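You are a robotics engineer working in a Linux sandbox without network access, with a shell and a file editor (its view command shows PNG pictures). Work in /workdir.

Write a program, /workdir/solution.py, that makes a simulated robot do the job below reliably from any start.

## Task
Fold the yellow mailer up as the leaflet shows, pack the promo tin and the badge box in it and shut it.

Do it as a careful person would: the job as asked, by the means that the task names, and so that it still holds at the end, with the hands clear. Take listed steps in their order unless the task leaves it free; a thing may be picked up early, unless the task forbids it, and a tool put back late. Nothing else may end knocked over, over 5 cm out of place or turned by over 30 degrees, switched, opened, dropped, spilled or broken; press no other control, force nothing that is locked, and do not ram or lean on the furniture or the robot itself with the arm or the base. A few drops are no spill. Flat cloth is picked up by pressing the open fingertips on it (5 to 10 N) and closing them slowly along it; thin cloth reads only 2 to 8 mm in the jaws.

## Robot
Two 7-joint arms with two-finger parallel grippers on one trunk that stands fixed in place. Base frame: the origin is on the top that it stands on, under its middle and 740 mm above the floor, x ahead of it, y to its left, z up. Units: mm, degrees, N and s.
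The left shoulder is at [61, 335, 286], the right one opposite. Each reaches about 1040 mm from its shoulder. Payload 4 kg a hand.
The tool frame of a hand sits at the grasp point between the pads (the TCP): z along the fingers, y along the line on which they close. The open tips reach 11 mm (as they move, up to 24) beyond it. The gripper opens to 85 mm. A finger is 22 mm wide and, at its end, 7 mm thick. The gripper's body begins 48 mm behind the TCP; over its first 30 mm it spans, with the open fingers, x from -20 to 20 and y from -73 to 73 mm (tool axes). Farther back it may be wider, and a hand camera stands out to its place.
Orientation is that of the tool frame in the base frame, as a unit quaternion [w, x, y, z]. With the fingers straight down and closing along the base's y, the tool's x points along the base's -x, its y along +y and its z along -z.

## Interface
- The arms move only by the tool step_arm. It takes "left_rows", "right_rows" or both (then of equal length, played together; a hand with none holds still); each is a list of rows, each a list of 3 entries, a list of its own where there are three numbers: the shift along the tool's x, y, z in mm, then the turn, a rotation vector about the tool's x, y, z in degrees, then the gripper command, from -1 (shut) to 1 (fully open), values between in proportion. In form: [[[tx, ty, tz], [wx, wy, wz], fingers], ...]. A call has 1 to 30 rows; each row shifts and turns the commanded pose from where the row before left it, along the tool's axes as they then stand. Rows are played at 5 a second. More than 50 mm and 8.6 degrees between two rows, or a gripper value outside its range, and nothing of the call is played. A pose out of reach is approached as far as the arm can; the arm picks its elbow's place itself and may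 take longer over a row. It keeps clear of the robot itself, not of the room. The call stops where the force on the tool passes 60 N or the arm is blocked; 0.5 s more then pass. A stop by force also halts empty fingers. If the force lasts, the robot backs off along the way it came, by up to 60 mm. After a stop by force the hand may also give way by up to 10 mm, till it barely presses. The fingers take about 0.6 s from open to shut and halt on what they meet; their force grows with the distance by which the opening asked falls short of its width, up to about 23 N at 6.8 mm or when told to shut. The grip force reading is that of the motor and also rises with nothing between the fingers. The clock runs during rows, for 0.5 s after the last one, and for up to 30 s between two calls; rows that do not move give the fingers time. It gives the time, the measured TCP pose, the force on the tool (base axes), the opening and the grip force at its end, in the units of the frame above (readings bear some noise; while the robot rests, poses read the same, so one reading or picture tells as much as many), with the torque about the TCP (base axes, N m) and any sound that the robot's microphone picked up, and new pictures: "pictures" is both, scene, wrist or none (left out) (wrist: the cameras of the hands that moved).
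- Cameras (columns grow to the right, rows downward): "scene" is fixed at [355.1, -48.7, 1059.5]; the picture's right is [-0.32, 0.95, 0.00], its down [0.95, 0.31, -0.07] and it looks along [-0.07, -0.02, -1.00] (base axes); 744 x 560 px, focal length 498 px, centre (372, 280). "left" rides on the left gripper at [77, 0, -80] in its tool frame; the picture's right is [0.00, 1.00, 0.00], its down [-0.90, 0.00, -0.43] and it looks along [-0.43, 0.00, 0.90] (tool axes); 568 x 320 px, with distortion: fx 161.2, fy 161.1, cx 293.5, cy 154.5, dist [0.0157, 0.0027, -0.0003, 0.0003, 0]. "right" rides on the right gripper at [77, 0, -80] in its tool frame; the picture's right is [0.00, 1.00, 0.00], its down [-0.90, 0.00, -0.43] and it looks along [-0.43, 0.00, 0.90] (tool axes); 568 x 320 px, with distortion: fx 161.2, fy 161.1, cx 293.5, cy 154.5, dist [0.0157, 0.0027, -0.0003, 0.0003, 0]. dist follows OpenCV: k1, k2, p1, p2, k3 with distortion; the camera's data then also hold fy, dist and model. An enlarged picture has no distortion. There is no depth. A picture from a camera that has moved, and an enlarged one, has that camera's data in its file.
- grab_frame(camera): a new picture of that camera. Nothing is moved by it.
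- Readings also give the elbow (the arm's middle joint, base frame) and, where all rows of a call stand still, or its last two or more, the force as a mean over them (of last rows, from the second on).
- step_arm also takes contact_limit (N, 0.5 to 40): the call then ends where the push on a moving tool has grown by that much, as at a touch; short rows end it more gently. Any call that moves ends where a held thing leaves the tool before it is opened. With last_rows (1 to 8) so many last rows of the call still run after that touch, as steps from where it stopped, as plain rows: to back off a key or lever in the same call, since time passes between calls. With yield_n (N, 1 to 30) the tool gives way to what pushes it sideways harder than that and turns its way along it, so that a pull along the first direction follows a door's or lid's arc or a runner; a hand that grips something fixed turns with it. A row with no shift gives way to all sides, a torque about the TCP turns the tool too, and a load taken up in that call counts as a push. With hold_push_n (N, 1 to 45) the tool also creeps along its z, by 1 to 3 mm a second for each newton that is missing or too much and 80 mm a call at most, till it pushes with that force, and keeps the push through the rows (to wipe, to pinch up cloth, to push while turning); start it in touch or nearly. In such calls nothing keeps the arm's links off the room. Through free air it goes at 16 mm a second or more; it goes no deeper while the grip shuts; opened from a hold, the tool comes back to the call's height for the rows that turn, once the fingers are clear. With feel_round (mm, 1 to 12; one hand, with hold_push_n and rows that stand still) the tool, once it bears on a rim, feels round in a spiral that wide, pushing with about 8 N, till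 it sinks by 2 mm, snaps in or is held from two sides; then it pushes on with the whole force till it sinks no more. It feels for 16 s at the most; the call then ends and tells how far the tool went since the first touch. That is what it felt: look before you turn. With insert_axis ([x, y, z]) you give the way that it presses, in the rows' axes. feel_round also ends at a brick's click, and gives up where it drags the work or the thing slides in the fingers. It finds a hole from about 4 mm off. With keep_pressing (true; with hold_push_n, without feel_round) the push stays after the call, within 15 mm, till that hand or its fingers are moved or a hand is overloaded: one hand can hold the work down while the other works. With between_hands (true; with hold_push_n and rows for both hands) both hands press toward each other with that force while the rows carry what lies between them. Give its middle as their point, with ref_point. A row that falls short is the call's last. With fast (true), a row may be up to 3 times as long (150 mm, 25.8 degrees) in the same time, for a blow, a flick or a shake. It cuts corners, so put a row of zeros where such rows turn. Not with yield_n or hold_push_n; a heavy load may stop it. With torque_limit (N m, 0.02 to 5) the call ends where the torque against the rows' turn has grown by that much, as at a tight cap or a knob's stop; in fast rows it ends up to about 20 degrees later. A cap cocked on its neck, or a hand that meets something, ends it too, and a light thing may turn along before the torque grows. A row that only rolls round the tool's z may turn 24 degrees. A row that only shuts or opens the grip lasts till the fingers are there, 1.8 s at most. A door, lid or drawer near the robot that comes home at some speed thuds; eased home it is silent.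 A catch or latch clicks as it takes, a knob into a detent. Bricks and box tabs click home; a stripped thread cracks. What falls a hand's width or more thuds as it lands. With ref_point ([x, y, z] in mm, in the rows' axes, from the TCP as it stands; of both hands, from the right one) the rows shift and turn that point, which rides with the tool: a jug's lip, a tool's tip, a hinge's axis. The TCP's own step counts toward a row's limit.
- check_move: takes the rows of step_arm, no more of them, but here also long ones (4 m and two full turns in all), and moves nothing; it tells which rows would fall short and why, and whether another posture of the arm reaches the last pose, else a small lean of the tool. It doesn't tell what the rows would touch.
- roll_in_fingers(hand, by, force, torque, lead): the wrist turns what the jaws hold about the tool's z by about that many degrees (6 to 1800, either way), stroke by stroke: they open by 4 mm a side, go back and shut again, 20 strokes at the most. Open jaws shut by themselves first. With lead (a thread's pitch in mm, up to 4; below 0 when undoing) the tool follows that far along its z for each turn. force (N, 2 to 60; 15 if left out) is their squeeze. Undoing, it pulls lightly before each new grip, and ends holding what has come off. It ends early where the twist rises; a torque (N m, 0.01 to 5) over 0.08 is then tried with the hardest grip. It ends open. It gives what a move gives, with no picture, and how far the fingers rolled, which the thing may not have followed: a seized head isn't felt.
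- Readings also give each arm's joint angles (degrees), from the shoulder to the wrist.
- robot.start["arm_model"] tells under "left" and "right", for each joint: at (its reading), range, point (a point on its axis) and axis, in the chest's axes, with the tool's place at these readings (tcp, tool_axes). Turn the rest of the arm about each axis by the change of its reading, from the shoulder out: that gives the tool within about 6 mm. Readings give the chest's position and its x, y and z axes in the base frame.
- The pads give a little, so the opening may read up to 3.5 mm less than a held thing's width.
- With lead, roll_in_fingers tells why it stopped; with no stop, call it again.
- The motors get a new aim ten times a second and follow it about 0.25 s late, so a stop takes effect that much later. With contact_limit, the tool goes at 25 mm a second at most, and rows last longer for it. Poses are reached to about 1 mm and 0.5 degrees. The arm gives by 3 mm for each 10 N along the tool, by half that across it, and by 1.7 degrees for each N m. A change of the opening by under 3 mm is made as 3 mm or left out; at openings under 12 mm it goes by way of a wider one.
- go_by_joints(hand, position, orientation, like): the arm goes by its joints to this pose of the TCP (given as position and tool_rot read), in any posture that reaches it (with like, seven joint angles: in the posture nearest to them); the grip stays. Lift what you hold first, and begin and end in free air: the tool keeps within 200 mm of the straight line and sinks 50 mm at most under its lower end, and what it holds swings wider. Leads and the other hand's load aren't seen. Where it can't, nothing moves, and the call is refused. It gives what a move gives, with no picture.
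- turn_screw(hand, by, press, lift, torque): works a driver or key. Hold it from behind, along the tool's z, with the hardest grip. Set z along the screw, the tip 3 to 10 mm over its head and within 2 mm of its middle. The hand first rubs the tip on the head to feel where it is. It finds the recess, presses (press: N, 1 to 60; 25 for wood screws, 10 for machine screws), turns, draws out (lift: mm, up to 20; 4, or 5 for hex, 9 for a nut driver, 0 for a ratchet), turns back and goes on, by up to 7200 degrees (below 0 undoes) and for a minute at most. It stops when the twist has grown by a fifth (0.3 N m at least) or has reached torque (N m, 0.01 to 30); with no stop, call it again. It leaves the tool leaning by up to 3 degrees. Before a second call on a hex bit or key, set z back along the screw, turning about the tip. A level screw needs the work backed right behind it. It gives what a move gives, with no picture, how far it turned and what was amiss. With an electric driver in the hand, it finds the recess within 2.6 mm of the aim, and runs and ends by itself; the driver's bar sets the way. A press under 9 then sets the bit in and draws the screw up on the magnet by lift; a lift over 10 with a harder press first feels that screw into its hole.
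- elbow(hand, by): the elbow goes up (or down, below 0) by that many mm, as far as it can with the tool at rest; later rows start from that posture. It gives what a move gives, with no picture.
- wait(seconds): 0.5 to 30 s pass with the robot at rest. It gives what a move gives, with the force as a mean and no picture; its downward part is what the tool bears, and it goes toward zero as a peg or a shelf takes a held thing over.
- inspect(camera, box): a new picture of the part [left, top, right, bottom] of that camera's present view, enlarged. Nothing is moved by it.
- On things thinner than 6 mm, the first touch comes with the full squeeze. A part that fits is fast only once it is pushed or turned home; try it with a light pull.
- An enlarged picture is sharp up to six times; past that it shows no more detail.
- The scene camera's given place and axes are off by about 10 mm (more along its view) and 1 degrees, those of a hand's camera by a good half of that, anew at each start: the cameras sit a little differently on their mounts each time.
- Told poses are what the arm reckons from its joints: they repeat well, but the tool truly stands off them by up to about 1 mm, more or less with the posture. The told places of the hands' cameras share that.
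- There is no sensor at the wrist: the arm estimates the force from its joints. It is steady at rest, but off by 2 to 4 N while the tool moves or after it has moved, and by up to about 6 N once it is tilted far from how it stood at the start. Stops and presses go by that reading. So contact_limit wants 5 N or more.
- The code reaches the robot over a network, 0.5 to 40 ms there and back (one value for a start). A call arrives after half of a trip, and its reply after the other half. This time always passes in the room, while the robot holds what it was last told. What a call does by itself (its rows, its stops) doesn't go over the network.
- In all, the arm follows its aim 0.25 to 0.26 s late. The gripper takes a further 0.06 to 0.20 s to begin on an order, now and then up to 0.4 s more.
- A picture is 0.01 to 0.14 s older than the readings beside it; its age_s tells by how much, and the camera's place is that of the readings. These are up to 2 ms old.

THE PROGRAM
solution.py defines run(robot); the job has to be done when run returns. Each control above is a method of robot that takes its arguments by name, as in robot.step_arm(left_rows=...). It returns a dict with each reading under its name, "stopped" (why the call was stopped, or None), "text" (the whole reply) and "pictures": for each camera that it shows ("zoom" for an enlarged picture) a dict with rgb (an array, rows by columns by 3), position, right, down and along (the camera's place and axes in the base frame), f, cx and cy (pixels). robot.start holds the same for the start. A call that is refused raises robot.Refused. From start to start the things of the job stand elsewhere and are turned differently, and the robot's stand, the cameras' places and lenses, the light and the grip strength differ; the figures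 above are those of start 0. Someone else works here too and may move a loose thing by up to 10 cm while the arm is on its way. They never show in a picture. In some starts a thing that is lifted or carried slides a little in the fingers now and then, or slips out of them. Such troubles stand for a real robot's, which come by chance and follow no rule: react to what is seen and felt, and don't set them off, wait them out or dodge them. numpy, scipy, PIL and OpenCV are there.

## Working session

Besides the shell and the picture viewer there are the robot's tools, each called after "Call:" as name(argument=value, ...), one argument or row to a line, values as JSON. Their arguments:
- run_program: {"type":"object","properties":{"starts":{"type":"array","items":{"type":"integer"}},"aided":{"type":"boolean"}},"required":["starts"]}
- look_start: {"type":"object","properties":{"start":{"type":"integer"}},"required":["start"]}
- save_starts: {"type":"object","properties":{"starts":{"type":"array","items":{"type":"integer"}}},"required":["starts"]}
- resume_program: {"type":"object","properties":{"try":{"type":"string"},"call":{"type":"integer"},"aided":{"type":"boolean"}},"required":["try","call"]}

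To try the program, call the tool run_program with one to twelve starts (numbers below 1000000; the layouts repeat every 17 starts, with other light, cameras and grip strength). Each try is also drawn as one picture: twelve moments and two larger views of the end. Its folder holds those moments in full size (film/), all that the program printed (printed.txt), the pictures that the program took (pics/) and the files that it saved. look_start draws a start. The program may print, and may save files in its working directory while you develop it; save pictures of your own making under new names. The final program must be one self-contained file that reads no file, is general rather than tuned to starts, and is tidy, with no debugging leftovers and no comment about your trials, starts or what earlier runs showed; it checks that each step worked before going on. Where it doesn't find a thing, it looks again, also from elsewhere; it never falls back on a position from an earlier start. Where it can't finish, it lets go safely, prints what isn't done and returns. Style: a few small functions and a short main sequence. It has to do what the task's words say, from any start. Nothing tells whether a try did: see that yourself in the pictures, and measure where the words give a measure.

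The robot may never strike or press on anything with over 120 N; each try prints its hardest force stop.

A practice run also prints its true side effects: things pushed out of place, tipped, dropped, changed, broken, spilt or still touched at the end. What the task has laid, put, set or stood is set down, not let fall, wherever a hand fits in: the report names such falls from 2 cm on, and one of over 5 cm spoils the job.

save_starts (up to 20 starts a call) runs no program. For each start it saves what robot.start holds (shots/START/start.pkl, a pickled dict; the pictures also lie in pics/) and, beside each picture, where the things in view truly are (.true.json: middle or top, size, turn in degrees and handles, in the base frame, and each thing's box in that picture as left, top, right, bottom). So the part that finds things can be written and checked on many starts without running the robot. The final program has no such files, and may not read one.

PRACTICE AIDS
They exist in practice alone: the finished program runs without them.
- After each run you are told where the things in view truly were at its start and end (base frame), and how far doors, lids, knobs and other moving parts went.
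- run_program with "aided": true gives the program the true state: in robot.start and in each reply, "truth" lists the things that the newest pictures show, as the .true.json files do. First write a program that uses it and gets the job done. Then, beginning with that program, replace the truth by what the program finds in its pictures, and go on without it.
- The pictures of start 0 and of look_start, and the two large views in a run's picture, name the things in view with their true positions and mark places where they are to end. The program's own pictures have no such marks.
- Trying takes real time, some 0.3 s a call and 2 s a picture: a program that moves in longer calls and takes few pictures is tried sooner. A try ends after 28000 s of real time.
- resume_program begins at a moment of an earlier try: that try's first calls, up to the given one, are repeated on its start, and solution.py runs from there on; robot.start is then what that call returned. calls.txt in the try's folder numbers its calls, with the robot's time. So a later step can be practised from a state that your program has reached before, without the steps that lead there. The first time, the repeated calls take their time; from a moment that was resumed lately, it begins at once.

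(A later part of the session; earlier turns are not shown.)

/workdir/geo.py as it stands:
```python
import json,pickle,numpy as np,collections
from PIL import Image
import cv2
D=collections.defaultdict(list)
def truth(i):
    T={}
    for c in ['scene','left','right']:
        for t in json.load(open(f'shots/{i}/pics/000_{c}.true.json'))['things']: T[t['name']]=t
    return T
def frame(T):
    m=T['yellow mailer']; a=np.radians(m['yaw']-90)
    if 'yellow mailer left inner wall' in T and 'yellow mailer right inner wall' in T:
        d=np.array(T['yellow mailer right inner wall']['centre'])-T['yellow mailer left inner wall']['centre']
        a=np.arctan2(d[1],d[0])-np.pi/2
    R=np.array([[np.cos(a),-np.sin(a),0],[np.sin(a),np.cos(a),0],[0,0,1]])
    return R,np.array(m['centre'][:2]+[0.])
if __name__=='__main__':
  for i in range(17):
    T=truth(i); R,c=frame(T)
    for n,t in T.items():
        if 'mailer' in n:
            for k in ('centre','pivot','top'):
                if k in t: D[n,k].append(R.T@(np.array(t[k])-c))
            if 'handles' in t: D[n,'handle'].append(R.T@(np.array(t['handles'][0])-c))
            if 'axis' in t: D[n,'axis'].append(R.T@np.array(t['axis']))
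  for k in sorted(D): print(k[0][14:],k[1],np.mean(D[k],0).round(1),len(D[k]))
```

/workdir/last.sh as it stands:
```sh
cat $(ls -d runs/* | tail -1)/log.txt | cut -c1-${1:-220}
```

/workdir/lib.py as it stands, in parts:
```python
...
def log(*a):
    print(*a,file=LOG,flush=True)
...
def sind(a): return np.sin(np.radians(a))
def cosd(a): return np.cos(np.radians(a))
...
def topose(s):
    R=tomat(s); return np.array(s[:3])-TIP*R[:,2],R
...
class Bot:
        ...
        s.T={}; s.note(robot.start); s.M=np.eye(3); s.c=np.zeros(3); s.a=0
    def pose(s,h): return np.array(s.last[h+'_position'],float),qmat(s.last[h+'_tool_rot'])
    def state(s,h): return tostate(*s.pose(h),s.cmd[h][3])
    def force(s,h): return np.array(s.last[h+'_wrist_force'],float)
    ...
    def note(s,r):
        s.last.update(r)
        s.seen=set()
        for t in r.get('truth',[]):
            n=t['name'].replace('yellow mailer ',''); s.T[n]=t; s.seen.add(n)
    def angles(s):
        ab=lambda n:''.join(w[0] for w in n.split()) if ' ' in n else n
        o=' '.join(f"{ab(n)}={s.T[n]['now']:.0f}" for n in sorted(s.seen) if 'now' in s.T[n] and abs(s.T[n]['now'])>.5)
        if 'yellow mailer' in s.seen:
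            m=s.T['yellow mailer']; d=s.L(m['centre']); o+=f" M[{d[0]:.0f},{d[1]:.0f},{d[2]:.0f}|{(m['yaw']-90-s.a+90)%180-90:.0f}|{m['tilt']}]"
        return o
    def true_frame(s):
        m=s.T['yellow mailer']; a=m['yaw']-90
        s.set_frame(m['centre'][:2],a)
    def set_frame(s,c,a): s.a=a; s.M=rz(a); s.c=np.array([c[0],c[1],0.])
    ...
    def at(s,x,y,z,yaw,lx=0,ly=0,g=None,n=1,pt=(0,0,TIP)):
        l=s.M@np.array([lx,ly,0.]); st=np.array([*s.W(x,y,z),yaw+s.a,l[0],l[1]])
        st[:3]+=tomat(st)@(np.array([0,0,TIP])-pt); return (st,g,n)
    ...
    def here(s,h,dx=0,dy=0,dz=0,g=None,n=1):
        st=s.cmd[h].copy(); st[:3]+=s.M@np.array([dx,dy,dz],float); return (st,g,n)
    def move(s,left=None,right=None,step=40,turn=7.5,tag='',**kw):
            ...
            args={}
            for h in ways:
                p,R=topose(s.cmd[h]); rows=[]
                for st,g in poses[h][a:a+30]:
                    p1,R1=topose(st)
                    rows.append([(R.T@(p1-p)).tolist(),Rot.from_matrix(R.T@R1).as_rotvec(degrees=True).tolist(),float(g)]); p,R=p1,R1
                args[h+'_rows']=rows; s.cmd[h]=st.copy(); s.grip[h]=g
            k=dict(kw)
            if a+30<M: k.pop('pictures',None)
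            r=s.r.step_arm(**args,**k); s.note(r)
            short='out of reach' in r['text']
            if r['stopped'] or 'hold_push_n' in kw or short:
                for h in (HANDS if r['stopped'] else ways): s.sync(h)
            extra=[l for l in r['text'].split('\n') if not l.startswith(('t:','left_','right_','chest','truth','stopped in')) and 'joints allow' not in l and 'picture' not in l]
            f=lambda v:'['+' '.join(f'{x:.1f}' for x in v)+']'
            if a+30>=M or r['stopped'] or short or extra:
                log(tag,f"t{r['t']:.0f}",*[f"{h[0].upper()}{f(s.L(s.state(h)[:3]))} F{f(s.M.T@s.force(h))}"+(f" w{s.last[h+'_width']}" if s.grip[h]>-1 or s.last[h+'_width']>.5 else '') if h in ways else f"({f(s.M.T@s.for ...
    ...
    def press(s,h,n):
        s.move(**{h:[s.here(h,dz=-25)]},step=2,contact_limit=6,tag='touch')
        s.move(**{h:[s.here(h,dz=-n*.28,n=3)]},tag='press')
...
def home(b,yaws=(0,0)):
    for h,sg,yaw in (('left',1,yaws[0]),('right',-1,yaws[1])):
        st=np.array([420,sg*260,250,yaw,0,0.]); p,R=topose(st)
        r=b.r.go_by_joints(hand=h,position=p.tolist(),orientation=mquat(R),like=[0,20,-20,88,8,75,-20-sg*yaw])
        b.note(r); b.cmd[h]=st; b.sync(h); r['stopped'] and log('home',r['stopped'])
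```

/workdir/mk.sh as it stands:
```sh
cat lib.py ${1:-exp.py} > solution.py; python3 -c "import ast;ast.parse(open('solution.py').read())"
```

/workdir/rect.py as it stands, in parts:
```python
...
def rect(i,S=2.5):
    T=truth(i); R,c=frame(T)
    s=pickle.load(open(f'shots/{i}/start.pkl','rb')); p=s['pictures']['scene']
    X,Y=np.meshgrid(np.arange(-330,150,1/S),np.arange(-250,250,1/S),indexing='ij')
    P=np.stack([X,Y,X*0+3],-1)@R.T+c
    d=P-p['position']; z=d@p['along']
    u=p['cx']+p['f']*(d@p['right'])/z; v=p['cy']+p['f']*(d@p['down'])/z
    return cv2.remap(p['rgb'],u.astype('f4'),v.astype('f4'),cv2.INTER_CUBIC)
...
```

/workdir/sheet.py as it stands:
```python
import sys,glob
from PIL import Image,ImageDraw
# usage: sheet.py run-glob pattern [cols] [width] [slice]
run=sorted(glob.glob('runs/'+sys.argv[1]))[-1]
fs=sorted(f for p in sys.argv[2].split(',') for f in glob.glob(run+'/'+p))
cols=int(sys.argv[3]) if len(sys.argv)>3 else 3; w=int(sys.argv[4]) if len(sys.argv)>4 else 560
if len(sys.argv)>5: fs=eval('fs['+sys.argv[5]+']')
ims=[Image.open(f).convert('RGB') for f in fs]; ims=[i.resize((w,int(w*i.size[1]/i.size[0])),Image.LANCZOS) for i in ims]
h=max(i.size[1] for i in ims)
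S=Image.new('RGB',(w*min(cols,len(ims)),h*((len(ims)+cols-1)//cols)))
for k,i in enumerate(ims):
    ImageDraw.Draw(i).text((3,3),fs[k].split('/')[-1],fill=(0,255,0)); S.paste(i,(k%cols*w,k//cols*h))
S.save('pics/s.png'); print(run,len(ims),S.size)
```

Call:
run_program(
  starts=[3],
  aided=true,
)

```text
start 3: the program ran to its end; ended at 42 s after 20 calls; force stops 0; side effects: mailer is still touched; picture: runs/011_start3/film.png
truly, at the start (base frame, mm): yellow mailer middle [228.0, -77.0, 2.0], turned 103.0 degrees; promo tin middle [152.0, 239.0, 10.0], turned -137.0 degrees; yellow mailer inside top [224.0, -78.0, 3.0], turned 103.0 degrees; badge box middle [205.0, -372.0, 10.0], turned -47.0 degrees; yellow mailer right front ear middle [288.0, 57.0, 2.0], turned to -0.0 degrees (shut 90.0, open 0.0); yellow mailer front wall middle [316.0, -56.0, 2.0], turned to 0.0 degrees (shut 90.0, open 0.0); yellow mailer left front ear middle [342.0, -169.0, 2.0], turned to -0.0 degrees (shut 90.0, open 0.0); yellow mailer right outer wall middle [199.0, 45.0, 2.0], turned to -0.0 degrees (shut 90.0, open 0.0); yellow mailer right wall top middle [191.0, 79.0, 2.0], turned to 0.0 degrees (shut 90.0, open 0.0); yellow mailer right inner wall middle [183.0, 112.0, 2.0], turned to 0.0 degrees (shut 90.0, open 0.0); yellow mailer left inner wall middle [273.0, -266.0, 2.0], turned to 0.0 degrees (shut 90.0, open 0.0); yellow mailer left outer wall middle [257.0, -198.0, 2.0], turned to -0.0 degrees (shut 90.0, open 0.0); yellow mailer left wall top middle [265.0, -232.0, 2.0], turned to 0.0 degrees (shut 90.0, open 0.0); yellow mailer right back ear middle [114.0, 15.0, 2.0], turned to 0.0 degrees (shut 90.0, open 0.0); yellow mailer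 back wall middle [140.0, -98.0, 2.0], turned to -0.0 degrees (shut 90.0, open 0.0)
truly, at the end (base frame, mm): yellow mailer middle [227.0, -77.0, 2.0], turned 103.0 degrees; promo tin middle [152.0, 239.0, 10.0], turned -137.0 degrees; badge box middle [205.0, -372.0, 10.0], turned -47.0 degrees; yellow mailer front wall middle [315.0, -57.0, 2.0], turned to 0.6 degrees (shut 90.0, open 0.0); yellow mailer right outer wall middle [199.0, 45.0, 2.0], turned to 0.0 degrees (shut 90.0, open 0.0); yellow mailer left front ear middle [340.0, -171.0, 2.0], turned to 0.0 degrees (shut 90.0, open 0.0); yellow mailer right front ear middle [288.0, 56.0, 2.0], turned to 0.0 degrees (shut 90.0, open 0.0); yellow mailer left outer wall middle [255.0, -199.0, 2.0], turned to 0.0 degrees (shut 90.0, open 0.0); yellow mailer right wall top middle [192.0, 79.0, 2.0], turned to -0.0 degrees (shut 90.0, open 0.0); yellow mailer back wall middle [139.0, -97.0, 2.0], turned to 0.0 degrees (shut 90.0, open 0.0); yellow mailer right back ear middle [114.0, 16.0, 2.0], turned to 0.0 degrees (shut 90.0, open 0.0); yellow mailer left wall top middle [262.0, -233.0, 2.0], turned to -0.0 degrees (shut 90.0, open 0.0); yellow mailer right inner wall middle [184.0, 112.0, 2.0], turned to -0.0 degrees (shut 90.0, open 0.0); yellow mailer left inner wall middle [270.0, -267.0, 2.0], turned to -0.0 degrees (shut 90.0, open 0.0); yellow mailer left back ear middle [166.0, -210.0, 2.0], turned to -0.0 degrees (shut 90.0, open 0.0); yellow mailer lid middle [52.0, -117.0, 2.0], turned to -0.0 degrees (shut 90.0, open 0.0)
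truly, parts that move: yellow mailer right front ear turns from 90 (shut) to 0 (open) degrees: -0 at the start, -0 to -0 on the way, 0 at the end; yellow mailer front wall turns from 90 (shut) to 0 (open) degrees: 0 at the start, 0 to 3.8 on the way, 0.6 at the end; yellow mailer left front ear turns from 90 (shut) to 0 (open) degrees: -0 at the start, -0 to -0 on the way, 0 at the end; yellow mailer right outer wall turns from 90 (shut) to 0 (open) degrees: -0 at the start, -0 to -0 on the way, 0 at the end; yellow mailer right wall top turns from 90 (shut) to 0 (open) degrees: 0 at the start, 0 to 0 on the way, -0 at the end; yellow mailer right inner wall turns from 90 (shut) to 0 (open) degrees: 0 at the start, 0 to 0 on the way, -0 at the end; yellow mailer left inner wall turns from 90 (shut) to 0 (open) degrees: 0 at the start, 0 to 0 on the way, -0 at the end; yellow mailer left outer wall turns from 90 (shut) to 0 (open) degrees: -0 at the start, -0 to -0 on the way, 0 at the end
```

```bash
cd /workdir; sh last.sh; python3 sheet.py '*' 'pics/*zoom.png' 2 600
```

```text
app t19 R[86.0 -49.9 141.5] F[-0.6 -0.9 -0.9] w85.0    M[0,0,2|0|0]
app t22 L[24.5 43.8 13.4] F[0.6 1.3 0.2]    M[0,0,2|0|0]
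app t23 R[84.0 -50.2 -0.3] F[-1.2 0.4 0.0] w85.0    M[0,0,2|0|0]
table t26 R[84.8 -50.2 -7.7] F[-1.3 0.1 1.4] w85.0 in row 12 (right hand): the force on the tool changed by as mu   M[0,0,2|0|0]
z0 0.20834088730802414
up t27 R[84.2 -49.6 -7.4] F[-0.2 -0.8 0.3] w85.0    M[0,0,2|0|0]
touch t29 L[25.2 43.5 5.1] F[2.6 0.0 2.5] in row 8 (left hand): the force on the tool changed by as much   M[0,0,2|0|0]
press t30 L[25.0 43.6 3.8] F[2.3 3.3 17.1]    M[0,0,2|0|0]
in t31 ([2.0 3.1 16.9]) R[77.9 -50.1 -6.8] F[4.0 -1.3 -1.7] w85.0    M[0,0,2|0|0]
in t32 ([1.6 3.2 16.7]) R[76.7 -50.7 -6.1] F[5.2 -2.3 -2.5] w85.0   fw=1 M[-1,0,2|0|0]
arc 4 t33 ([1.3 3.1 17.0]) R[76.0 -50.4 -2.9] F[5.0 -2.2 -3.2] w85.0   fw=4 M[-1,0,2|0|0]
arc 9 t35 ([1.3 2.3 16.9]) R[72.7 -49.8 1.3] F[0.5 -0.6 -1.3] w85.0   fw=1 M[-1,0,2|0|0]
arc 12 t36 ([1.3 2.3 16.9]) R[72.4 -49.9 5.2] F[-1.2 -1.2 -2.5] w85.0   fw=1 M[-1,0,2|0|0]
arc 16 t37 ([1.4 2.4 16.8]) R[71.0 -50.1 9.1] F[0.6 0.7 -1.6] w85.0   fw=1 M[-1,0,2|0|0]
arc 20 t39 ([1.4 2.2 16.8]) R[69.6 -50.5 12.1] F[0.4 0.1 -1.9] w85.0   fw=1 M[-1,0,2|0|0]
arc 25 t40 ([1.2 2.3 16.7]) R[68.1 -49.9 17.6] F[0.1 -0.7 -2.1] w85.0   fw=1 M[-1,0,2|0|0]
arc 30 t42 ([1.3 2.1 16.9]) R[65.3 -49.6 21.7] F[-1.0 0.9 -1.0] w85.0   fw=1 M[-1,0,2|0|0]
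runs/011_start3 2 (1200, 451)
```

```bash
cd /workdir; cat > top.py <<'E'
from geo import *
def top(i,S=0.42):
    s=pickle.load(open(f'shots/{i}/start.pkl','rb')); p=s['pictures']['scene']
    X,Y=np.meshgrid(np.arange(-150,550,1/S),np.arange(-560,500,1/S),indexing='ij')
    P=np.stack([X,Y,X*0],-1)
    d=P-p['position']; z=d@p['along']
    u=p['cx']+p['f']*(d@p['right'])/z; v=p['cy']+p['f']*(d@p['down'])/z
    im=cv2.remap(p['rgb'],u.astype('f4'),v.astype('f4'),cv2.INTER_LINEAR)
    for x in (0,400): cv2.line(im,(0,int((x+150)*S)),(1000,int((x+150)*S)),(0,255,255),1)
    cv2.line(im,(int(560*S),0),(int(560*S),999),(0,255,255),1)
    cv2.putText(im,str(i),(3,20),0,.7,(0,255,0),2)
    return im
ims=[top(i) for i in range(17)]; ims+=[ims[0]*0]*3
Image.fromarray(np.vstack([np.hstack(ims[k:k+4]) for k in range(0,20,4)])).save('pics/top.png')
E
python3 top.py
```

```text
(no output)
```

View /workdir/pics/top.png

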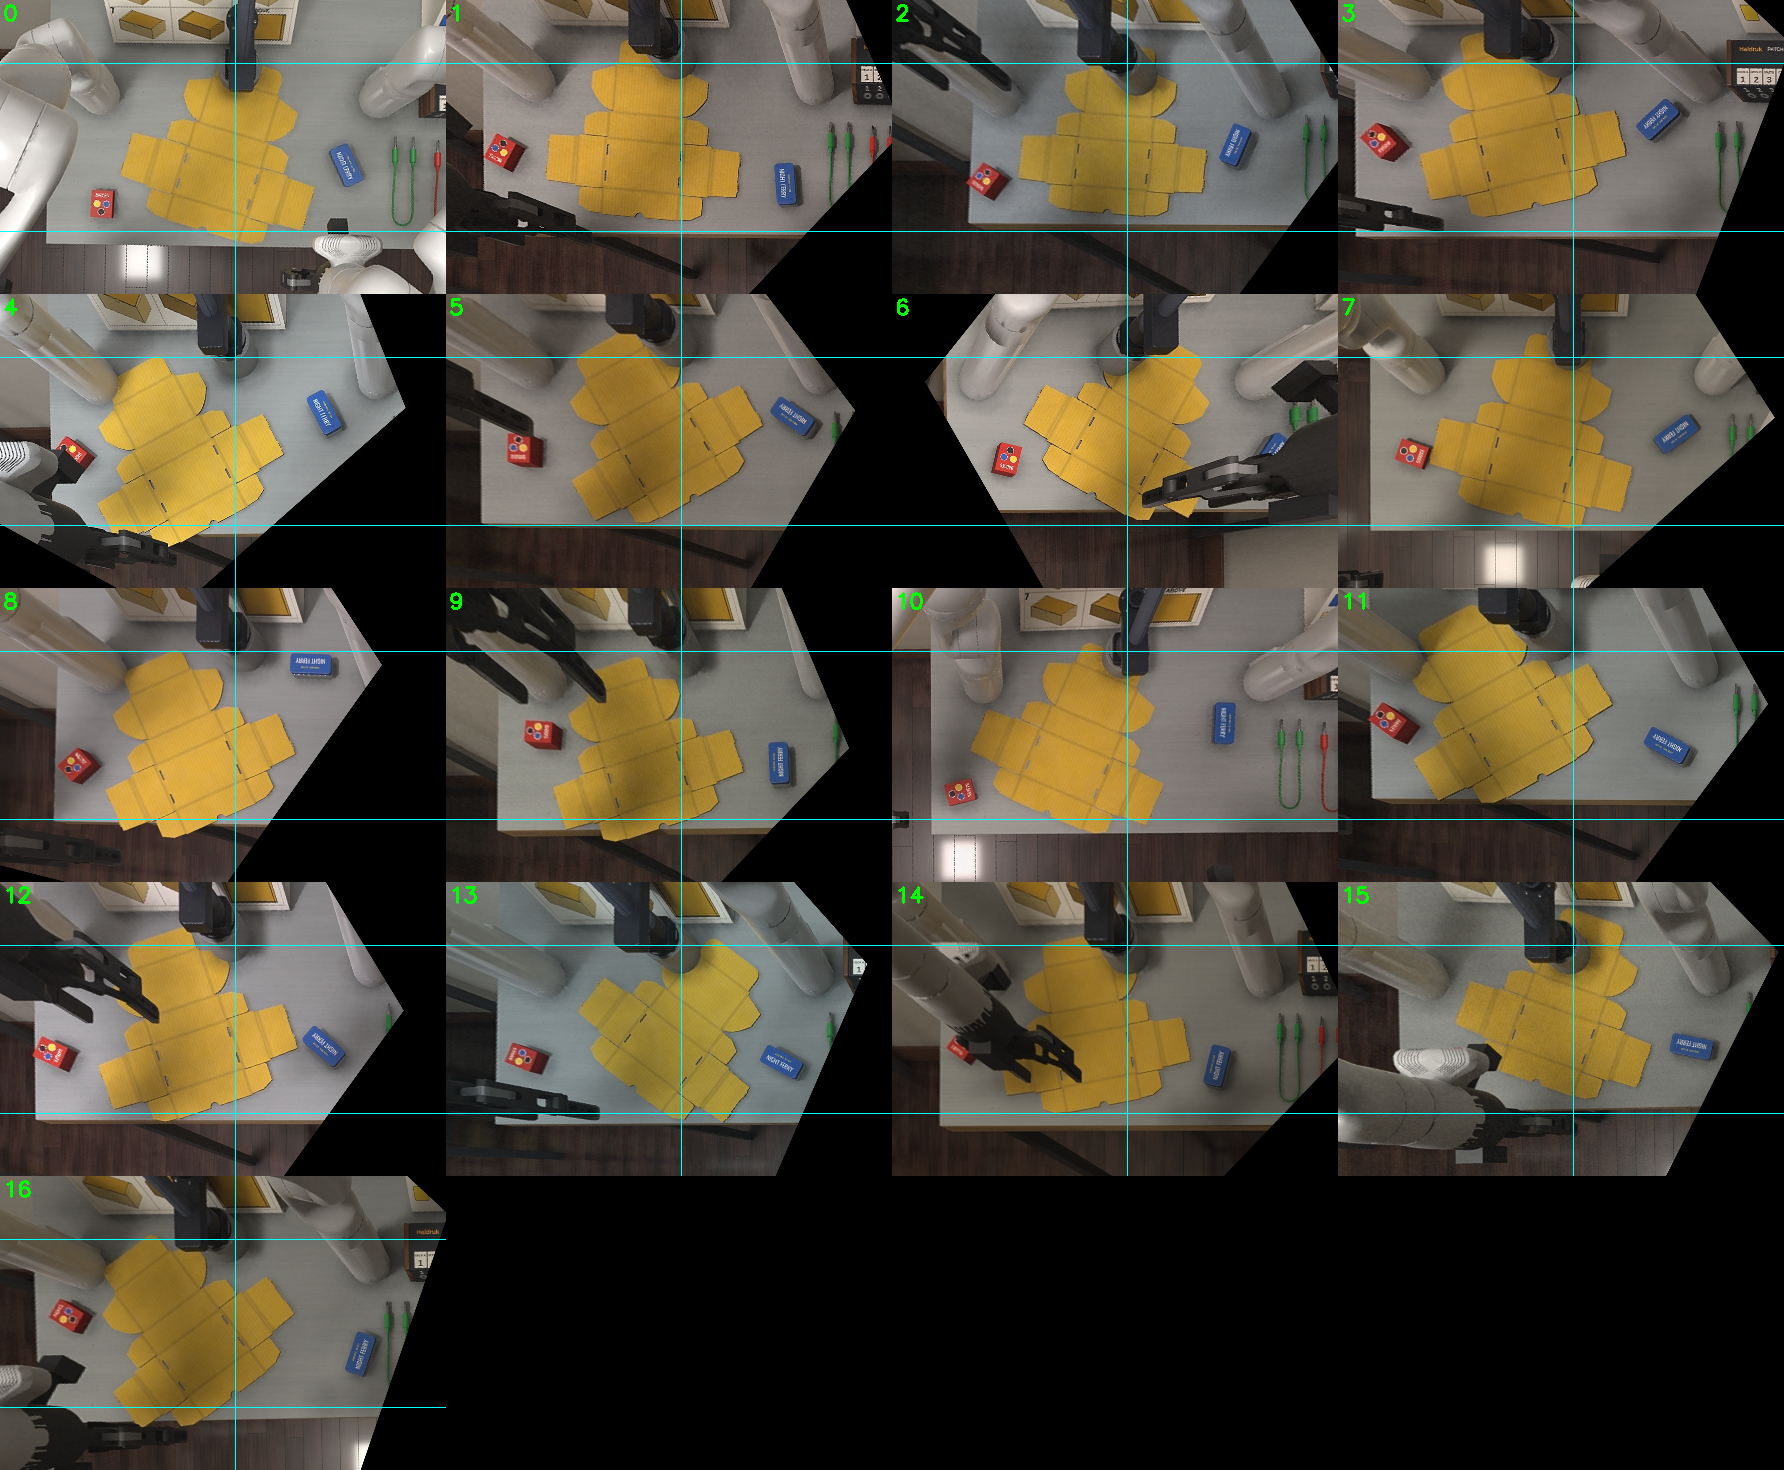

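```bash
cd /workdir
cat > exp.py <<'E'
def run(robot):
    b=Bot(robot); b.true_frame(); at=b.at
    home(b)
    O=(0,0,11)
    b.move(left=[at(0,0,100,0,g=1,pt=O),at(0,0,12,0,pt=O)],tag='app',pictures='scene')
    b.press('left',14)
    z=b.cmd['left'][2]
    b.set_frame((411-72,-40),0)
    b.move(left=[at(0,0,z,0)],step=12,turn=4,tag='drag')
    b.move(left=[at(0,0,30,0)],tag='up',pictures='scene')
    b.true_frame()
    b.move(left=[at(20,50,12,0,-5,22,-1)],tag='app')
    Y=-45
    def P(a,r,l):  # finger's -x face tip corner on outer side of wall
        return at(59+r*cosd(a)+1.5*sind(a),Y,1.5+r*sind(a)-1.5*cosd(a),0,l,0,-1,1,(-11,0,24))
    b.move(right=[at(170,Y,60,0,50,0,-1),at(140,Y,-25,0,50,0),P(-15,50,50)],tag='app')
    b.press('left',28)
    for a in (0,10,20,30,45):
        b.move(right=[P(a,50,50-a*.3)]*3,step=4,tag=f'arc {a}')
    b.move(right=[P(a,50,50-a*.3) for a in range(40,-1,-5)],step=6,tag=f'back')
    last=0
    for top in (70,90,110,130,150):
        b.move(right=[P(a,50,max(50-a*.45,0)) for a in range(last,top+1,5)]+[P(top,50,max(50-top*.45,0))]*3,step=6,tag=f'arc {top}')
        last=top-70
        b.move(right=[P(a,50,max(50-a*.45,0)) for a in range(top,last-1,-5)],step=6,tag=f'back')
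    b.note(robot.wait(seconds=5)); log(b.angles())
    b.note(robot.wait(seconds=30)); log(b.angles())
    b.move(right=[b.here('right')],tag='still',pictures='scene')
E
sh mk.sh
```

```text
(no output)
```

Call:
run_program(
  starts=[3],
  aided=true,
)

```text
start 3: the program crashed; ended at 30 s after 9 calls; force stops 0; side effects: none; picture: runs/012_start3/film.png
truly, at the start (base frame, mm): yellow mailer middle [228.0, -77.0, 2.0], turned 103.0 degrees; promo tin middle [152.0, 239.0, 10.0], turned -137.0 degrees; yellow mailer inside top [224.0, -78.0, 3.0], turned 103.0 degrees; badge box middle [205.0, -372.0, 10.0], turned -47.0 degrees; yellow mailer right front ear middle [288.0, 57.0, 2.0], turned to -0.0 degrees (shut 90.0, open 0.0); yellow mailer front wall middle [316.0, -56.0, 2.0], turned to 0.0 degrees (shut 90.0, open 0.0); yellow mailer left front ear middle [342.0, -169.0, 2.0], turned to -0.0 degrees (shut 90.0, open 0.0); yellow mailer right outer wall middle [199.0, 45.0, 2.0], turned to -0.0 degrees (shut 90.0, open 0.0); yellow mailer right wall top middle [191.0, 79.0, 2.0], turned to 0.0 degrees (shut 90.0, open 0.0); yellow mailer right inner wall middle [183.0, 112.0, 2.0], turned to 0.0 degrees (shut 90.0, open 0.0); yellow mailer left inner wall middle [273.0, -266.0, 2.0], turned to 0.0 degrees (shut 90.0, open 0.0); yellow mailer left outer wall middle [257.0, -198.0, 2.0], turned to -0.0 degrees (shut 90.0, open 0.0); yellow mailer left wall top middle [265.0, -232.0, 2.0], turned to 0.0 degrees (shut 90.0, open 0.0); yellow mailer right back ear middle [114.0, 15.0, 2.0], turned to 0.0 degrees (shut 90.0, open 0.0); yellow mailer back wall middle [140.0, -98.0, 2.0], turned to -0.0 degrees (shut 90.0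, open 0.0)
truly, at the end (base frame, mm): yellow mailer middle [302.0, -57.0, 2.0], turned 101.0 degrees; promo tin middle [152.0, 239.0, 10.0], turned -137.0 degrees; yellow mailer inside top [298.0, -58.0, 3.0], turned 101.0 degrees; badge box middle [205.0, -372.0, 10.0], turned -47.0 degrees; yellow mailer right outer wall middle [279.0, 66.0, 2.0], turned to 0.0 degrees (shut 90.0, open 0.0); yellow mailer right front ear middle [368.0, 74.0, 2.0], turned to 0.0 degrees (shut 90.0, open 0.0); yellow mailer front wall middle [391.0, -40.0, 2.0], turned to 0.2 degrees (shut 90.0, open 0.0); yellow mailer right wall top middle [273.0, 100.0, 2.0], turned to 0.0 degrees (shut 90.0, open 0.0); yellow mailer right back ear middle [193.0, 41.0, 2.0], turned to 0.0 degrees (shut 90.0, open 0.0); yellow mailer back wall middle [213.0, -73.0, 2.0], turned to -0.0 degrees (shut 90.0, open 0.0); yellow mailer right inner wall middle [266.0, 134.0, 2.0], turned to 0.0 degrees (shut 90.0, open 0.0); yellow mailer left front ear middle [411.0, -155.0, 2.0], turned to 0.0 degrees (shut 90.0, open 0.0); yellow mailer left outer wall middle [325.0, -180.0, 2.0], turned to 0.1 degrees (shut 90.0, open 0.0); yellow mailer right lid wing middle [106.0, 14.0, 2.0], turned to 0.1 degrees (shut 90.0, open 0.0); yellow mailer left back ear middle [235.0, -187.0, 2.0], turned to 0.0 degrees (shut 90.0, open 0.0); yellow mailer lid middle [125.0, -90.0, 2.0], turned to -0.0 degrees (shut 90.0, open 0.0)
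truly, parts that move: yellow mailer right front ear turns from 90 (shut) to 0 (open) degrees: -0 at the start, -0 to -0 on the way, 0 at the end; yellow mailer front wall turns from 90 (shut) to 0 (open) degrees: 0 at the start, 0 to 0.2 on the way, 0.2 at the end; yellow mailer left front ear turns from 90 (shut) to 0 (open) degrees: -0 at the start, -0 to -0 on the way, 0 at the end; yellow mailer right outer wall turns from 90 (shut) to 0 (open) degrees: -0 at the start, -0 to -0 on the way, 0 at the end; yellow mailer right wall top turns from 90 (shut) to 0 (open) degrees: 0 at the start, 0 to 0 on the way, 0 at the end; yellow mailer right inner wall turns from 90 (shut) to 0 (open) degrees: 0 at the start, 0 to 0 on the way, 0 at the end; yellow mailer left inner wall turns from 90 (shut) to 0 (open) degrees: 0 at the start, 0 to 0 on the way, 0 at the end; yellow mailer left outer wall turns from 90 (shut) to 0 (open) degrees: -0 at the start, -0 to 0.1 on the way, 0.1 at the end
Traceback (most recent call last):
  File "solution.py", line 131, in run
    b.move(right=[at(170,Y,60,0,50,0,-1),at(140,Y,-25,0,50,0),P(-15,50,50)],tag='app')
    ~~~~~~^^^^^^^^^^^^^^^^^^^^^^^^^^^^^^^^^^^^^^^^^^^^^^^^^^^^^^^^^^^^^^^^^^^^^^^^^^^^
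  File "solution.py", line 97, in move
    if short: raise Short(tag)
              ^^^^^^^^^^^^^^^^
<run_path>.Short: app
```

```bash
cd /workdir; sh last.sh
```

```text
app t19 L[-0.4 -1.1 0.6] F[1.0 -0.6 1.0] w85.0    M[0,0,2|0|0]
touch t21 L[-0.1 -1.5 -10.2] F[0.2 -0.9 1.7] w85.0 in row 9 (left hand): the force on the tool changed by as much   M[0,0,2|0|0]
press t22 L[-0.1 -1.5 -10.5] F[-0.5 1.0 9.5] w85.4    M[0,0,2|0|0]
drag t25 L[-1.8 -1.9 -10.3] F[-2.2 -1.0 6.6] w85.4    M[-37,-17,2|10|0]
up t26 L[-0.4 0.3 30.6] F[0.7 0.4 0.7] w85.0    M[-37,-17,2|11|0]
app t28 L[20.9 50.0 13.4] F[1.1 -0.1 0.3]    M[0,0,2|0|0]
app t30 R[161.4 -60.3 76.7] F[0.0 -1.4 -0.8]  right hand out of reach, approached as far as the arm can: row 7 (row 7: joint 6 at its end (1 is at the shoulder); short by 26.0 mm and 5.0 degrees)  M[0,0,2|0|0]
```

```bash
cd /workdir
cat > kin.py <<'E'
import pickle,numpy as np
from scipy.spatial.transform import Rotation as Rot
S=pickle.load(open('/workdir/shots/0/start.pkl','rb')); AM=S['arm_model']; CH=np.array(S['chest position'])
LIM=np.array(AM['left']['range'])
def rodr(a,t):
    K=np.array([[0,-a[2],a[1]],[a[2],0,-a[0]],[-a[1],a[0],0]]); return np.eye(3)+np.sin(t)*K+(1-np.cos(t))*K@K
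def fk(h,q):
    m=AM[h]; R=np.eye(3); t=np.zeros(3); P=[];A=[]
    for i in range(7):
        a=np.array(m['axis'][i]); a/=np.linalg.norm(a); p=np.array(m['point'][i])
        P.append(R@p+t+CH); A.append(R@a)
        Q=rodr(a,np.radians(q[i]-m['at'][i])); t=R@(p-Q@p)+t; R=R@Q
    return R@m['tcp']+t+CH,R@np.array(m['tool_axes']).T,np.array(P),np.array(A)
def ik(h,p,R,q0,iters=60):
    q=np.array(q0,float)
    for it in range(iters):
        p1,R1,P,A=fk(h,q)
        e=np.r_[(p-p1)/300,Rot.from_matrix(R@R1.T).as_rotvec()]
        if np.linalg.norm(e)<1e-3 and it>2: break
        J=np.vstack([np.cross(A,p1-P).T/300,A.T]); free=np.ones(7)
        for _ in range(3):
            Jf=J*free; dq=np.degrees(Jf.T@np.linalg.solve(Jf@Jf.T+1e-4*np.eye(6),e))
            bad=((q+dq<LIM[:,0]+1)|(q+dq>LIM[:,1]-1))&(free>0)
            if not bad.any(): break
            free[bad]=0
        q=np.clip(q+dq*min(1,12/np.abs(dq).max().clip(1e-9)),LIM[:,0]+1,LIM[:,1]-1)
    p1,R1,P,A=fk(h,q)
    return q,np.linalg.norm(p-p1)+np.degrees(np.linalg.norm(Rot.from_matrix(R@R1.T).as_rotvec())),P
QH=[-9,12,-24,100.7,5.3,68.7,-16.6]
if __name__=='__main__':
    from lib import *
    for h,sg in (('left',1),('right',-1)):
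        print(h,[v.round(1) for v in fk(h,QH)[:2]][0])
    for tip in ([430,-110,-10],[300,-100,10]):
      for az in (0,-30,-60,-90,-120,180,90,45):
        o=[]
        for l in (30,45,60,75,90):
            q,e,P=ik('right',*topose([*tip,az if az!=180 else 0,l*cosd(az),l*sind(az)]),QH,200); o.append(f"{l}:{'ok' if e<1 else '--'} j6={q[5]:.0f} ez={P[3][2]:.0f}")
        print(tip,az,o)
E
python3 kin.py
```

```text
left [420.3 260.6 273.4]
right [ 420.2 -260.8  273.3]
[430, -110, -10] 0 ['30:ok j6=72 ez=488', '45:ok j6=93 ez=407', '60:-- j6=115 ez=306', '75:-- j6=88 ez=381', '90:-- j6=69 ez=499']
[430, -110, -10] -30 ['30:ok j6=58 ez=516', '45:ok j6=74 ez=451', '60:ok j6=92 ez=371', '75:ok j6=109 ez=278', '90:-- j6=98 ez=272']
[430, -110, -10] -60 ['30:ok j6=38 ez=547', '45:ok j6=50 ez=494', '60:ok j6=64 ez=426', '75:ok j6=78 ez=347', '90:ok j6=92 ez=261']
[430, -110, -10] -90 ['30:ok j6=13 ez=559', '45:ok j6=17 ez=489', '60:ok j6=31 ez=422', '75:ok j6=47 ez=350', '90:ok j6=64 ez=268']
[430, -110, -10] -120 ['30:ok j6=-28 ez=500', '45:ok j6=-50 ez=270', '60:-- j6=46 ez=658', '75:-- j6=45 ez=629', '90:ok j6=45 ez=154']
[430, -110, -10] 180 ['30:-- j6=56 ez=698', '45:-- j6=52 ez=698', '60:-- j6=47 ez=698', '75:-- j6=42 ez=698', '90:-- j6=35 ez=698']
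[430, -110, -10] 90 ['30:ok j6=74 ez=501', '45:ok j6=91 ez=438', '60:ok j6=107 ez=362', '75:ok j6=115 ez=285', '90:-- j6=69 ez=569']
[430, -110, -10] 45 ['30:ok j6=81 ez=474', '45:ok j6=103 ez=389', '60:-- j6=96 ez=406', '75:-- j6=75 ez=440', '90:-- j6=69 ez=569']
[300, -100, 10] 0 ['30:ok j6=56 ez=551', '45:ok j6=73 ez=487', '60:ok j6=90 ez=412', '75:ok j6=106 ez=327', '90:-- j6=69 ez=361']
[300, -100, 10] -30 ['30:ok j6=41 ez=573', '45:ok j6=55 ez=517', '60:ok j6=70 ez=447', '75:ok j6=84 ez=368', '90:ok j6=98 ez=284']
[300, -100, 10] -60 ['30:ok j6=21 ez=587', '45:ok j6=32 ez=531', '60:ok j6=45 ez=464', '75:ok j6=60 ez=386', '90:ok j6=74 ez=301']
[300, -100, 10] -90 ['30:ok j6=-17 ez=529', '45:ok j6=-22 ez=372', '60:ok j6=13 ez=373', '75:ok j6=33 ez=321', '90:ok j6=52 ez=250']
[300, -100, 10] -120 ['30:-- j6=61 ez=695', '45:-- j6=70 ez=695', '60:-- j6=72 ez=693', '75:-- j6=77 ez=693', '90:-- j6=77 ez=686']
[300, -100, 10] 180 ['30:-- j6=64 ez=698', '45:-- j6=59 ez=698', '60:-- j6=55 ez=698', '75:-- j6=50 ez=698', '90:-- j6=45 ez=698']
[300, -100, 10] 90 ['30:ok j6=69 ez=539', '45:ok j6=87 ez=475', '60:ok j6=103 ez=402', '75:ok j6=114 ez=337', '90:-- j6=92 ez=315']
[300, -100, 10] 45 ['30:ok j6=69 ez=532', '45:ok j6=88 ez=461', '60:ok j6=106 ez=380', '75:-- j6=99 ez=395', '90:-- j6=69 ez=406']
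```

```bash
cd /workdir; cat > exp.py <<'E'
def run(robot):
    b=Bot(robot); b.true_frame(); at=b.at
    Y=-68
    def P(a,r,l):  # finger's -x face tip corner on outer side of wall
        return at(59+r*cosd(a)+1.5*sind(a),Y,1.5+r*sind(a)-1.5*cosd(a),-15,l,-10,-1,1,(-11,0,24))
    b.move(right=[at(150,Y-20,40,-15,42,-10,-1),at(137,Y,-12,-15,42,-10),P(-10,54,42)],tag='app')
    b.press('left',28)
    l=lambda a:max(42-a*.35,0)
    for a in (0,10,20,30,45):
        b.move(right=[P(a,52,l(a))]*3,step=4,tag=f'arc {a}')
    b.move(right=[P(a,52,l(a)) for a in range(40,4,-5)],step=6,tag=f'back')
    last=5
    for top in (70,90,110,130,150):
        b.move(right=[P(a,50,l(a)) for a in range(last,top+1,5)]+[P(top,50,l(top))]*3,step=6,tag=f'arc {top}')
        last=top-65
        b.move(right=[P(a,50,l(a)) for a in range(top,last-1,-5)],step=6,tag=f'back')
    b.note(robot.wait(seconds=5)); log(b.angles())
    b.note(robot.wait(seconds=30)); log(b.angles())
    b.move(right=[b.here('right')],tag='still',pictures='scene')
E
sh mk.sh
```

```text
(no output)
```

Call:
resume_program(
  try="012_start3",
  call=8,
  aided=true,
)

```text
start 3: the program ran to its end; ended at 119 s after 22 calls; force stops 0; side effects: mailer is still touched; mailer front is still touched; picture: runs/013_start3/film.png
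truly, at the start (base frame, mm): yellow mailer middle [228.0, -77.0, 2.0], turned 103.0 degrees; promo tin middle [152.0, 239.0, 10.0], turned -137.0 degrees; yellow mailer inside top [224.0, -78.0, 3.0], turned 103.0 degrees; badge box middle [205.0, -372.0, 10.0], turned -47.0 degrees; yellow mailer right front ear middle [288.0, 57.0, 2.0], turned to -0.0 degrees (shut 90.0, open 0.0); yellow mailer front wall middle [316.0, -56.0, 2.0], turned to 0.0 degrees (shut 90.0, open 0.0); yellow mailer left front ear middle [342.0, -169.0, 2.0], turned to -0.0 degrees (shut 90.0, open 0.0); yellow mailer right outer wall middle [199.0, 45.0, 2.0], turned to -0.0 degrees (shut 90.0, open 0.0); yellow mailer right wall top middle [191.0, 79.0, 2.0], turned to 0.0 degrees (shut 90.0, open 0.0); yellow mailer right inner wall middle [183.0, 112.0, 2.0], turned to 0.0 degrees (shut 90.0, open 0.0); yellow mailer left inner wall middle [273.0, -266.0, 2.0], turned to 0.0 degrees (shut 90.0, open 0.0); yellow mailer left outer wall middle [257.0, -198.0, 2.0], turned to -0.0 degrees (shut 90.0, open 0.0); yellow mailer left wall top middle [265.0, -232.0, 2.0], turned to 0.0 degrees (shut 90.0, open 0.0); yellow mailer right back ear middle [114.0, 15.0, 2.0], turned to 0.0 degrees (shut 90.0, open 0.0); yellow mailer back wall middle [140.0, -98.0, 2.0], turned to -0.0 degrees (shut 90.0, open 0.0)
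truly, at the end (base frame, mm): yellow mailer middle [292.0, -59.0, 2.0], turned 93.0 degrees; promo tin middle [152.0, 239.0, 10.0], turned -137.0 degrees; yellow mailer inside top [288.0, -59.0, 3.0], turned 93.0 degrees; badge box middle [205.0, -372.0, 10.0], turned -47.0 degrees; yellow mailer right outer wall middle [286.0, 66.0, 2.0], turned to 0.2 degrees (shut 90.0, open 0.0); yellow mailer left front ear middle [368.0, -172.0, 29.0], turned to 0.0 degrees (shut 90.0, open 0.0); yellow mailer right front ear middle [357.0, 60.0, 29.0], turned to 0.0 degrees (shut 90.0, open 0.0); yellow mailer front wall middle [363.0, -56.0, 30.0], turned to 67.2 degrees (shut 90.0, open 0.0); yellow mailer right wall top middle [285.0, 101.0, 2.0], turned to -0.0 degrees (shut 90.0, open 0.0); yellow mailer right back ear middle [198.0, 53.0, 2.0], turned to 0.0 degrees (shut 90.0, open 0.0); yellow mailer back wall middle [201.0, -63.0, 2.0], turned to 0.0 degrees (shut 90.0, open 0.0); yellow mailer right inner wall middle [283.0, 135.0, 2.0], turned to -0.0 degrees (shut 90.0, open 0.0); yellow mailer left outer wall middle [297.0, -184.0, 2.0], turned to 0.1 degrees (shut 90.0, open 0.0); yellow mailer left wall top middle [299.0, -219.0, 2.0], turned to -0.0 degrees (shut 90.0, open 0.0); yellow mailer left inner wall middle [301.0, -253.0, 2.0], turned to -0.0 degrees (shut 90.0, open 0.0); yellow mailer right lid wing middle [107.0, 38.0, 2.0], turned to 0.1 degrees (shut 90.0, open 0.0)
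truly, parts that move: yellow mailer right front ear turns from 90 (shut) to 0 (open) degrees: -0 at the start, -0 to -0 on the way, 0 at the end; yellow mailer front wall turns from 90 (shut) to 0 (open) degrees: 0 at the start, 0 to 116.7 on the way, 67.2 at the end; yellow mailer left front ear turns from 90 (shut) to 0 (open) degrees: -0 at the start, -0 to -0 on the way, 0 at the end; yellow mailer right outer wall turns from 90 (shut) to 0 (open) degrees: -0 at the start, -0 to 0.3 on the way, 0.2 at the end; yellow mailer right wall top turns from 90 (shut) to 0 (open) degrees: 0 at the start, 0 to 0 on the way, -0 at the end; yellow mailer right inner wall turns from 90 (shut) to 0 (open) degrees: 0 at the start, 0 to 0 on the way, -0 at the end; yellow mailer left inner wall turns from 90 (shut) to 0 (open) degrees: 0 at the start, 0 to 0 on the way, -0 at the end; yellow mailer left outer wall turns from 90 (shut) to 0 (open) degrees: -0 at the start, -0 to 0.2 on the way, 0.1 at the end
```

```bash
cd /workdir; sh last.sh
```

```text
app t30 R[119.6 -70.4 -17.0] F[1.0 -1.0 -0.6]    M[-2,0,2|-1|0]
touch t32 L[19.3 49.8 4.9] F[0.3 0.6 2.4] in row 7 (left hand): the force on the tool changed by as much   M[-2,-1,2|-1|0]
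press t33 L[19.2 49.6 4.0] F[-1.2 3.4 16.3]    M[-2,-1,2|-1|0]
arc 0 t35 ([-1.0 3.3 16.3]) R[119.5 -70.6 -7.8] F[3.3 -3.1 -3.9]   fw=8 M[-2,-1,2|-1|0]
arc 10 t36 ([-1.3 2.5 16.1]) R[118.7 -70.3 1.3] F[2.2 -1.9 -5.8]   fw=15 M[-2,-1,2|-1|0]
arc 20 t38 ([-2.2 1.4 15.7]) R[117.1 -70.5 10.5] F[3.0 -1.6 -5.4]   fw=23 M[-3,-1,2|-2|0]
arc 30 t39 ([-2.3 1.2 15.5]) R[113.9 -70.5 19.6] F[2.7 -1.9 -5.4]   fw=31 M[-3,-1,2|-2|0]
arc 45 t41 ([-2.9 0.8 15.4]) R[107.0 -70.1 31.3] F[3.1 -1.4 -4.5]   fw=42 M[-4,-1,2|-2|0]
back t43 ([-2.8 0.6 14.9]) R[119.3 -70.2 -2.4] F[-0.1 -0.6 -0.5]   fw=19 M[-4,-1,2|-2|0]
arc 70 t47 ([-3.7 -0.1 15.3]) R[89.2 -71.3 45.2] F[3.7 -0.5 -2.6]   fw=62 M[-5,-2,2|-3|0]
back t50 ([-3.6 0.1 15.1]) R[116.6 -70.7 -2.7] F[1.0 -0.8 -0.2]   fw=30 M[-5,-2,2|-3|0]
arc 90 t55 ([-3.6 -0.1 15.0]) R[72.5 -70.9 50.5] F[4.9 0.1 -0.6]   fw=79 M[-5,-2,2|-3|0]
back t58 ([-3.5 -0.3 14.9]) R[113.7 -70.0 15.5] F[-0.6 -1.6 0.4]   fw=39 M[-5,-2,2|-3|0]
arc 110 t63 ([-3.3 -0.5 14.9]) R[55.1 -70.9 49.6] F[4.5 0.0 0.2]   fw=98 M[-5,-2,2|-4|0]
back t66 ([-3.6 -0.3 14.8]) R[104.3 -70.6 31.5] F[-0.0 -0.2 -0.1]   fw=50 M[-5,-2,2|-4|0]
arc 130 t71 ([-3.7 -0.2 14.8]) R[40.9 -70.4 43.3] F[3.8 0.5 2.7]   fw=116 M[-5,-2,2|-4|0]
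back t74 ([-3.6 -0.2 14.9]) R[91.1 -70.3 42.7] F[0.4 -2.0 -0.5]   fw=60 M[-5,-2,2|-4|0]
arc 150 t79 ([-5.7 1.0 14.8]) R[35.9 -70.5 35.8] F[10.6 -1.1 13.8]   fw=117 M[-10,-0,2|-7|0]
back t82 ([-4.9 0.9 15.7]) R[74.4 -70.6 48.7] F[-0.8 -1.0 -1.1]   fw=67 M[-11,0,2|-8|0]
fw=67 M[-11,0,2|-8|0]
fw=67 M[-10,-0,2|-8|0]
still t119 ([-3.4 0.3 15.6]) R[74.4 -70.8 48.9] F[-0.2 -1.3 -1.0]   fw=67 M[-10,-0,2|-8|0]
```

```bash
cd /workdir
cat > exp.py <<'E'
def run(robot):
    b=Bot(robot); b.true_frame(); at=b.at
    b.move(left=[b.here('left',dz=-6,n=2)],tag='press')
    Y=-20
    def P(a,r=50,l=0):
        return at(59+r*cosd(a)+1.5*sind(a),-60,1.5+r*sind(a)-1.5*cosd(a),0,l,-10,-1,1,(-11,0,24))
    def fold(top,low=50): b.move(right=[P(a,50,12) for a in range(low,top+1,5)]+[P(top,50,12)]*2,step=10,tag=f'arc {top}')
    def back(top,low=50): b.move(right=[P(a,50,12+max(0,90-a)*.6) for a in range(top,low-1,-5)],step=10,tag='back')
    back(75)
    for k in range(3): fold(130); back(130)
    fold(130)
    for k in range(2): b.note(robot.wait(seconds=30)); log('held',b.force('right'),b.angles())
    back(130)
    b.note(robot.wait(seconds=30)); log('rest',b.angles())
    # left front ear: finger pushes its outer face
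    a=b.T['front wall']['now']
    def E(e,d=42,r=50):
        n=d*sind(e)-10*cosd(e); y=-(90+d*cosd(e)+10*sind(e))
        return at(59+r*cosd(a)-n*sind(a),y,1.5+r*sind(a)+n*cosd(a)-12,0,10,-10,-1)
    b.move(right=[b.here('right',dx=20),at(130,-135,30,0,10,-10),E(-15)],tag='ear')
    for top in (60,90,120,150):
        b.move(right=[E(e) for e in range(0 if top==60 else 20,top+1,10)],step=8,tag=f'ear {top}',pictures='scene')
        b.move(right=[E(e) for e in range(top,10,-10)],step=8,tag=f'back')
E
sh mk.sh
```

```text
(no output)
```

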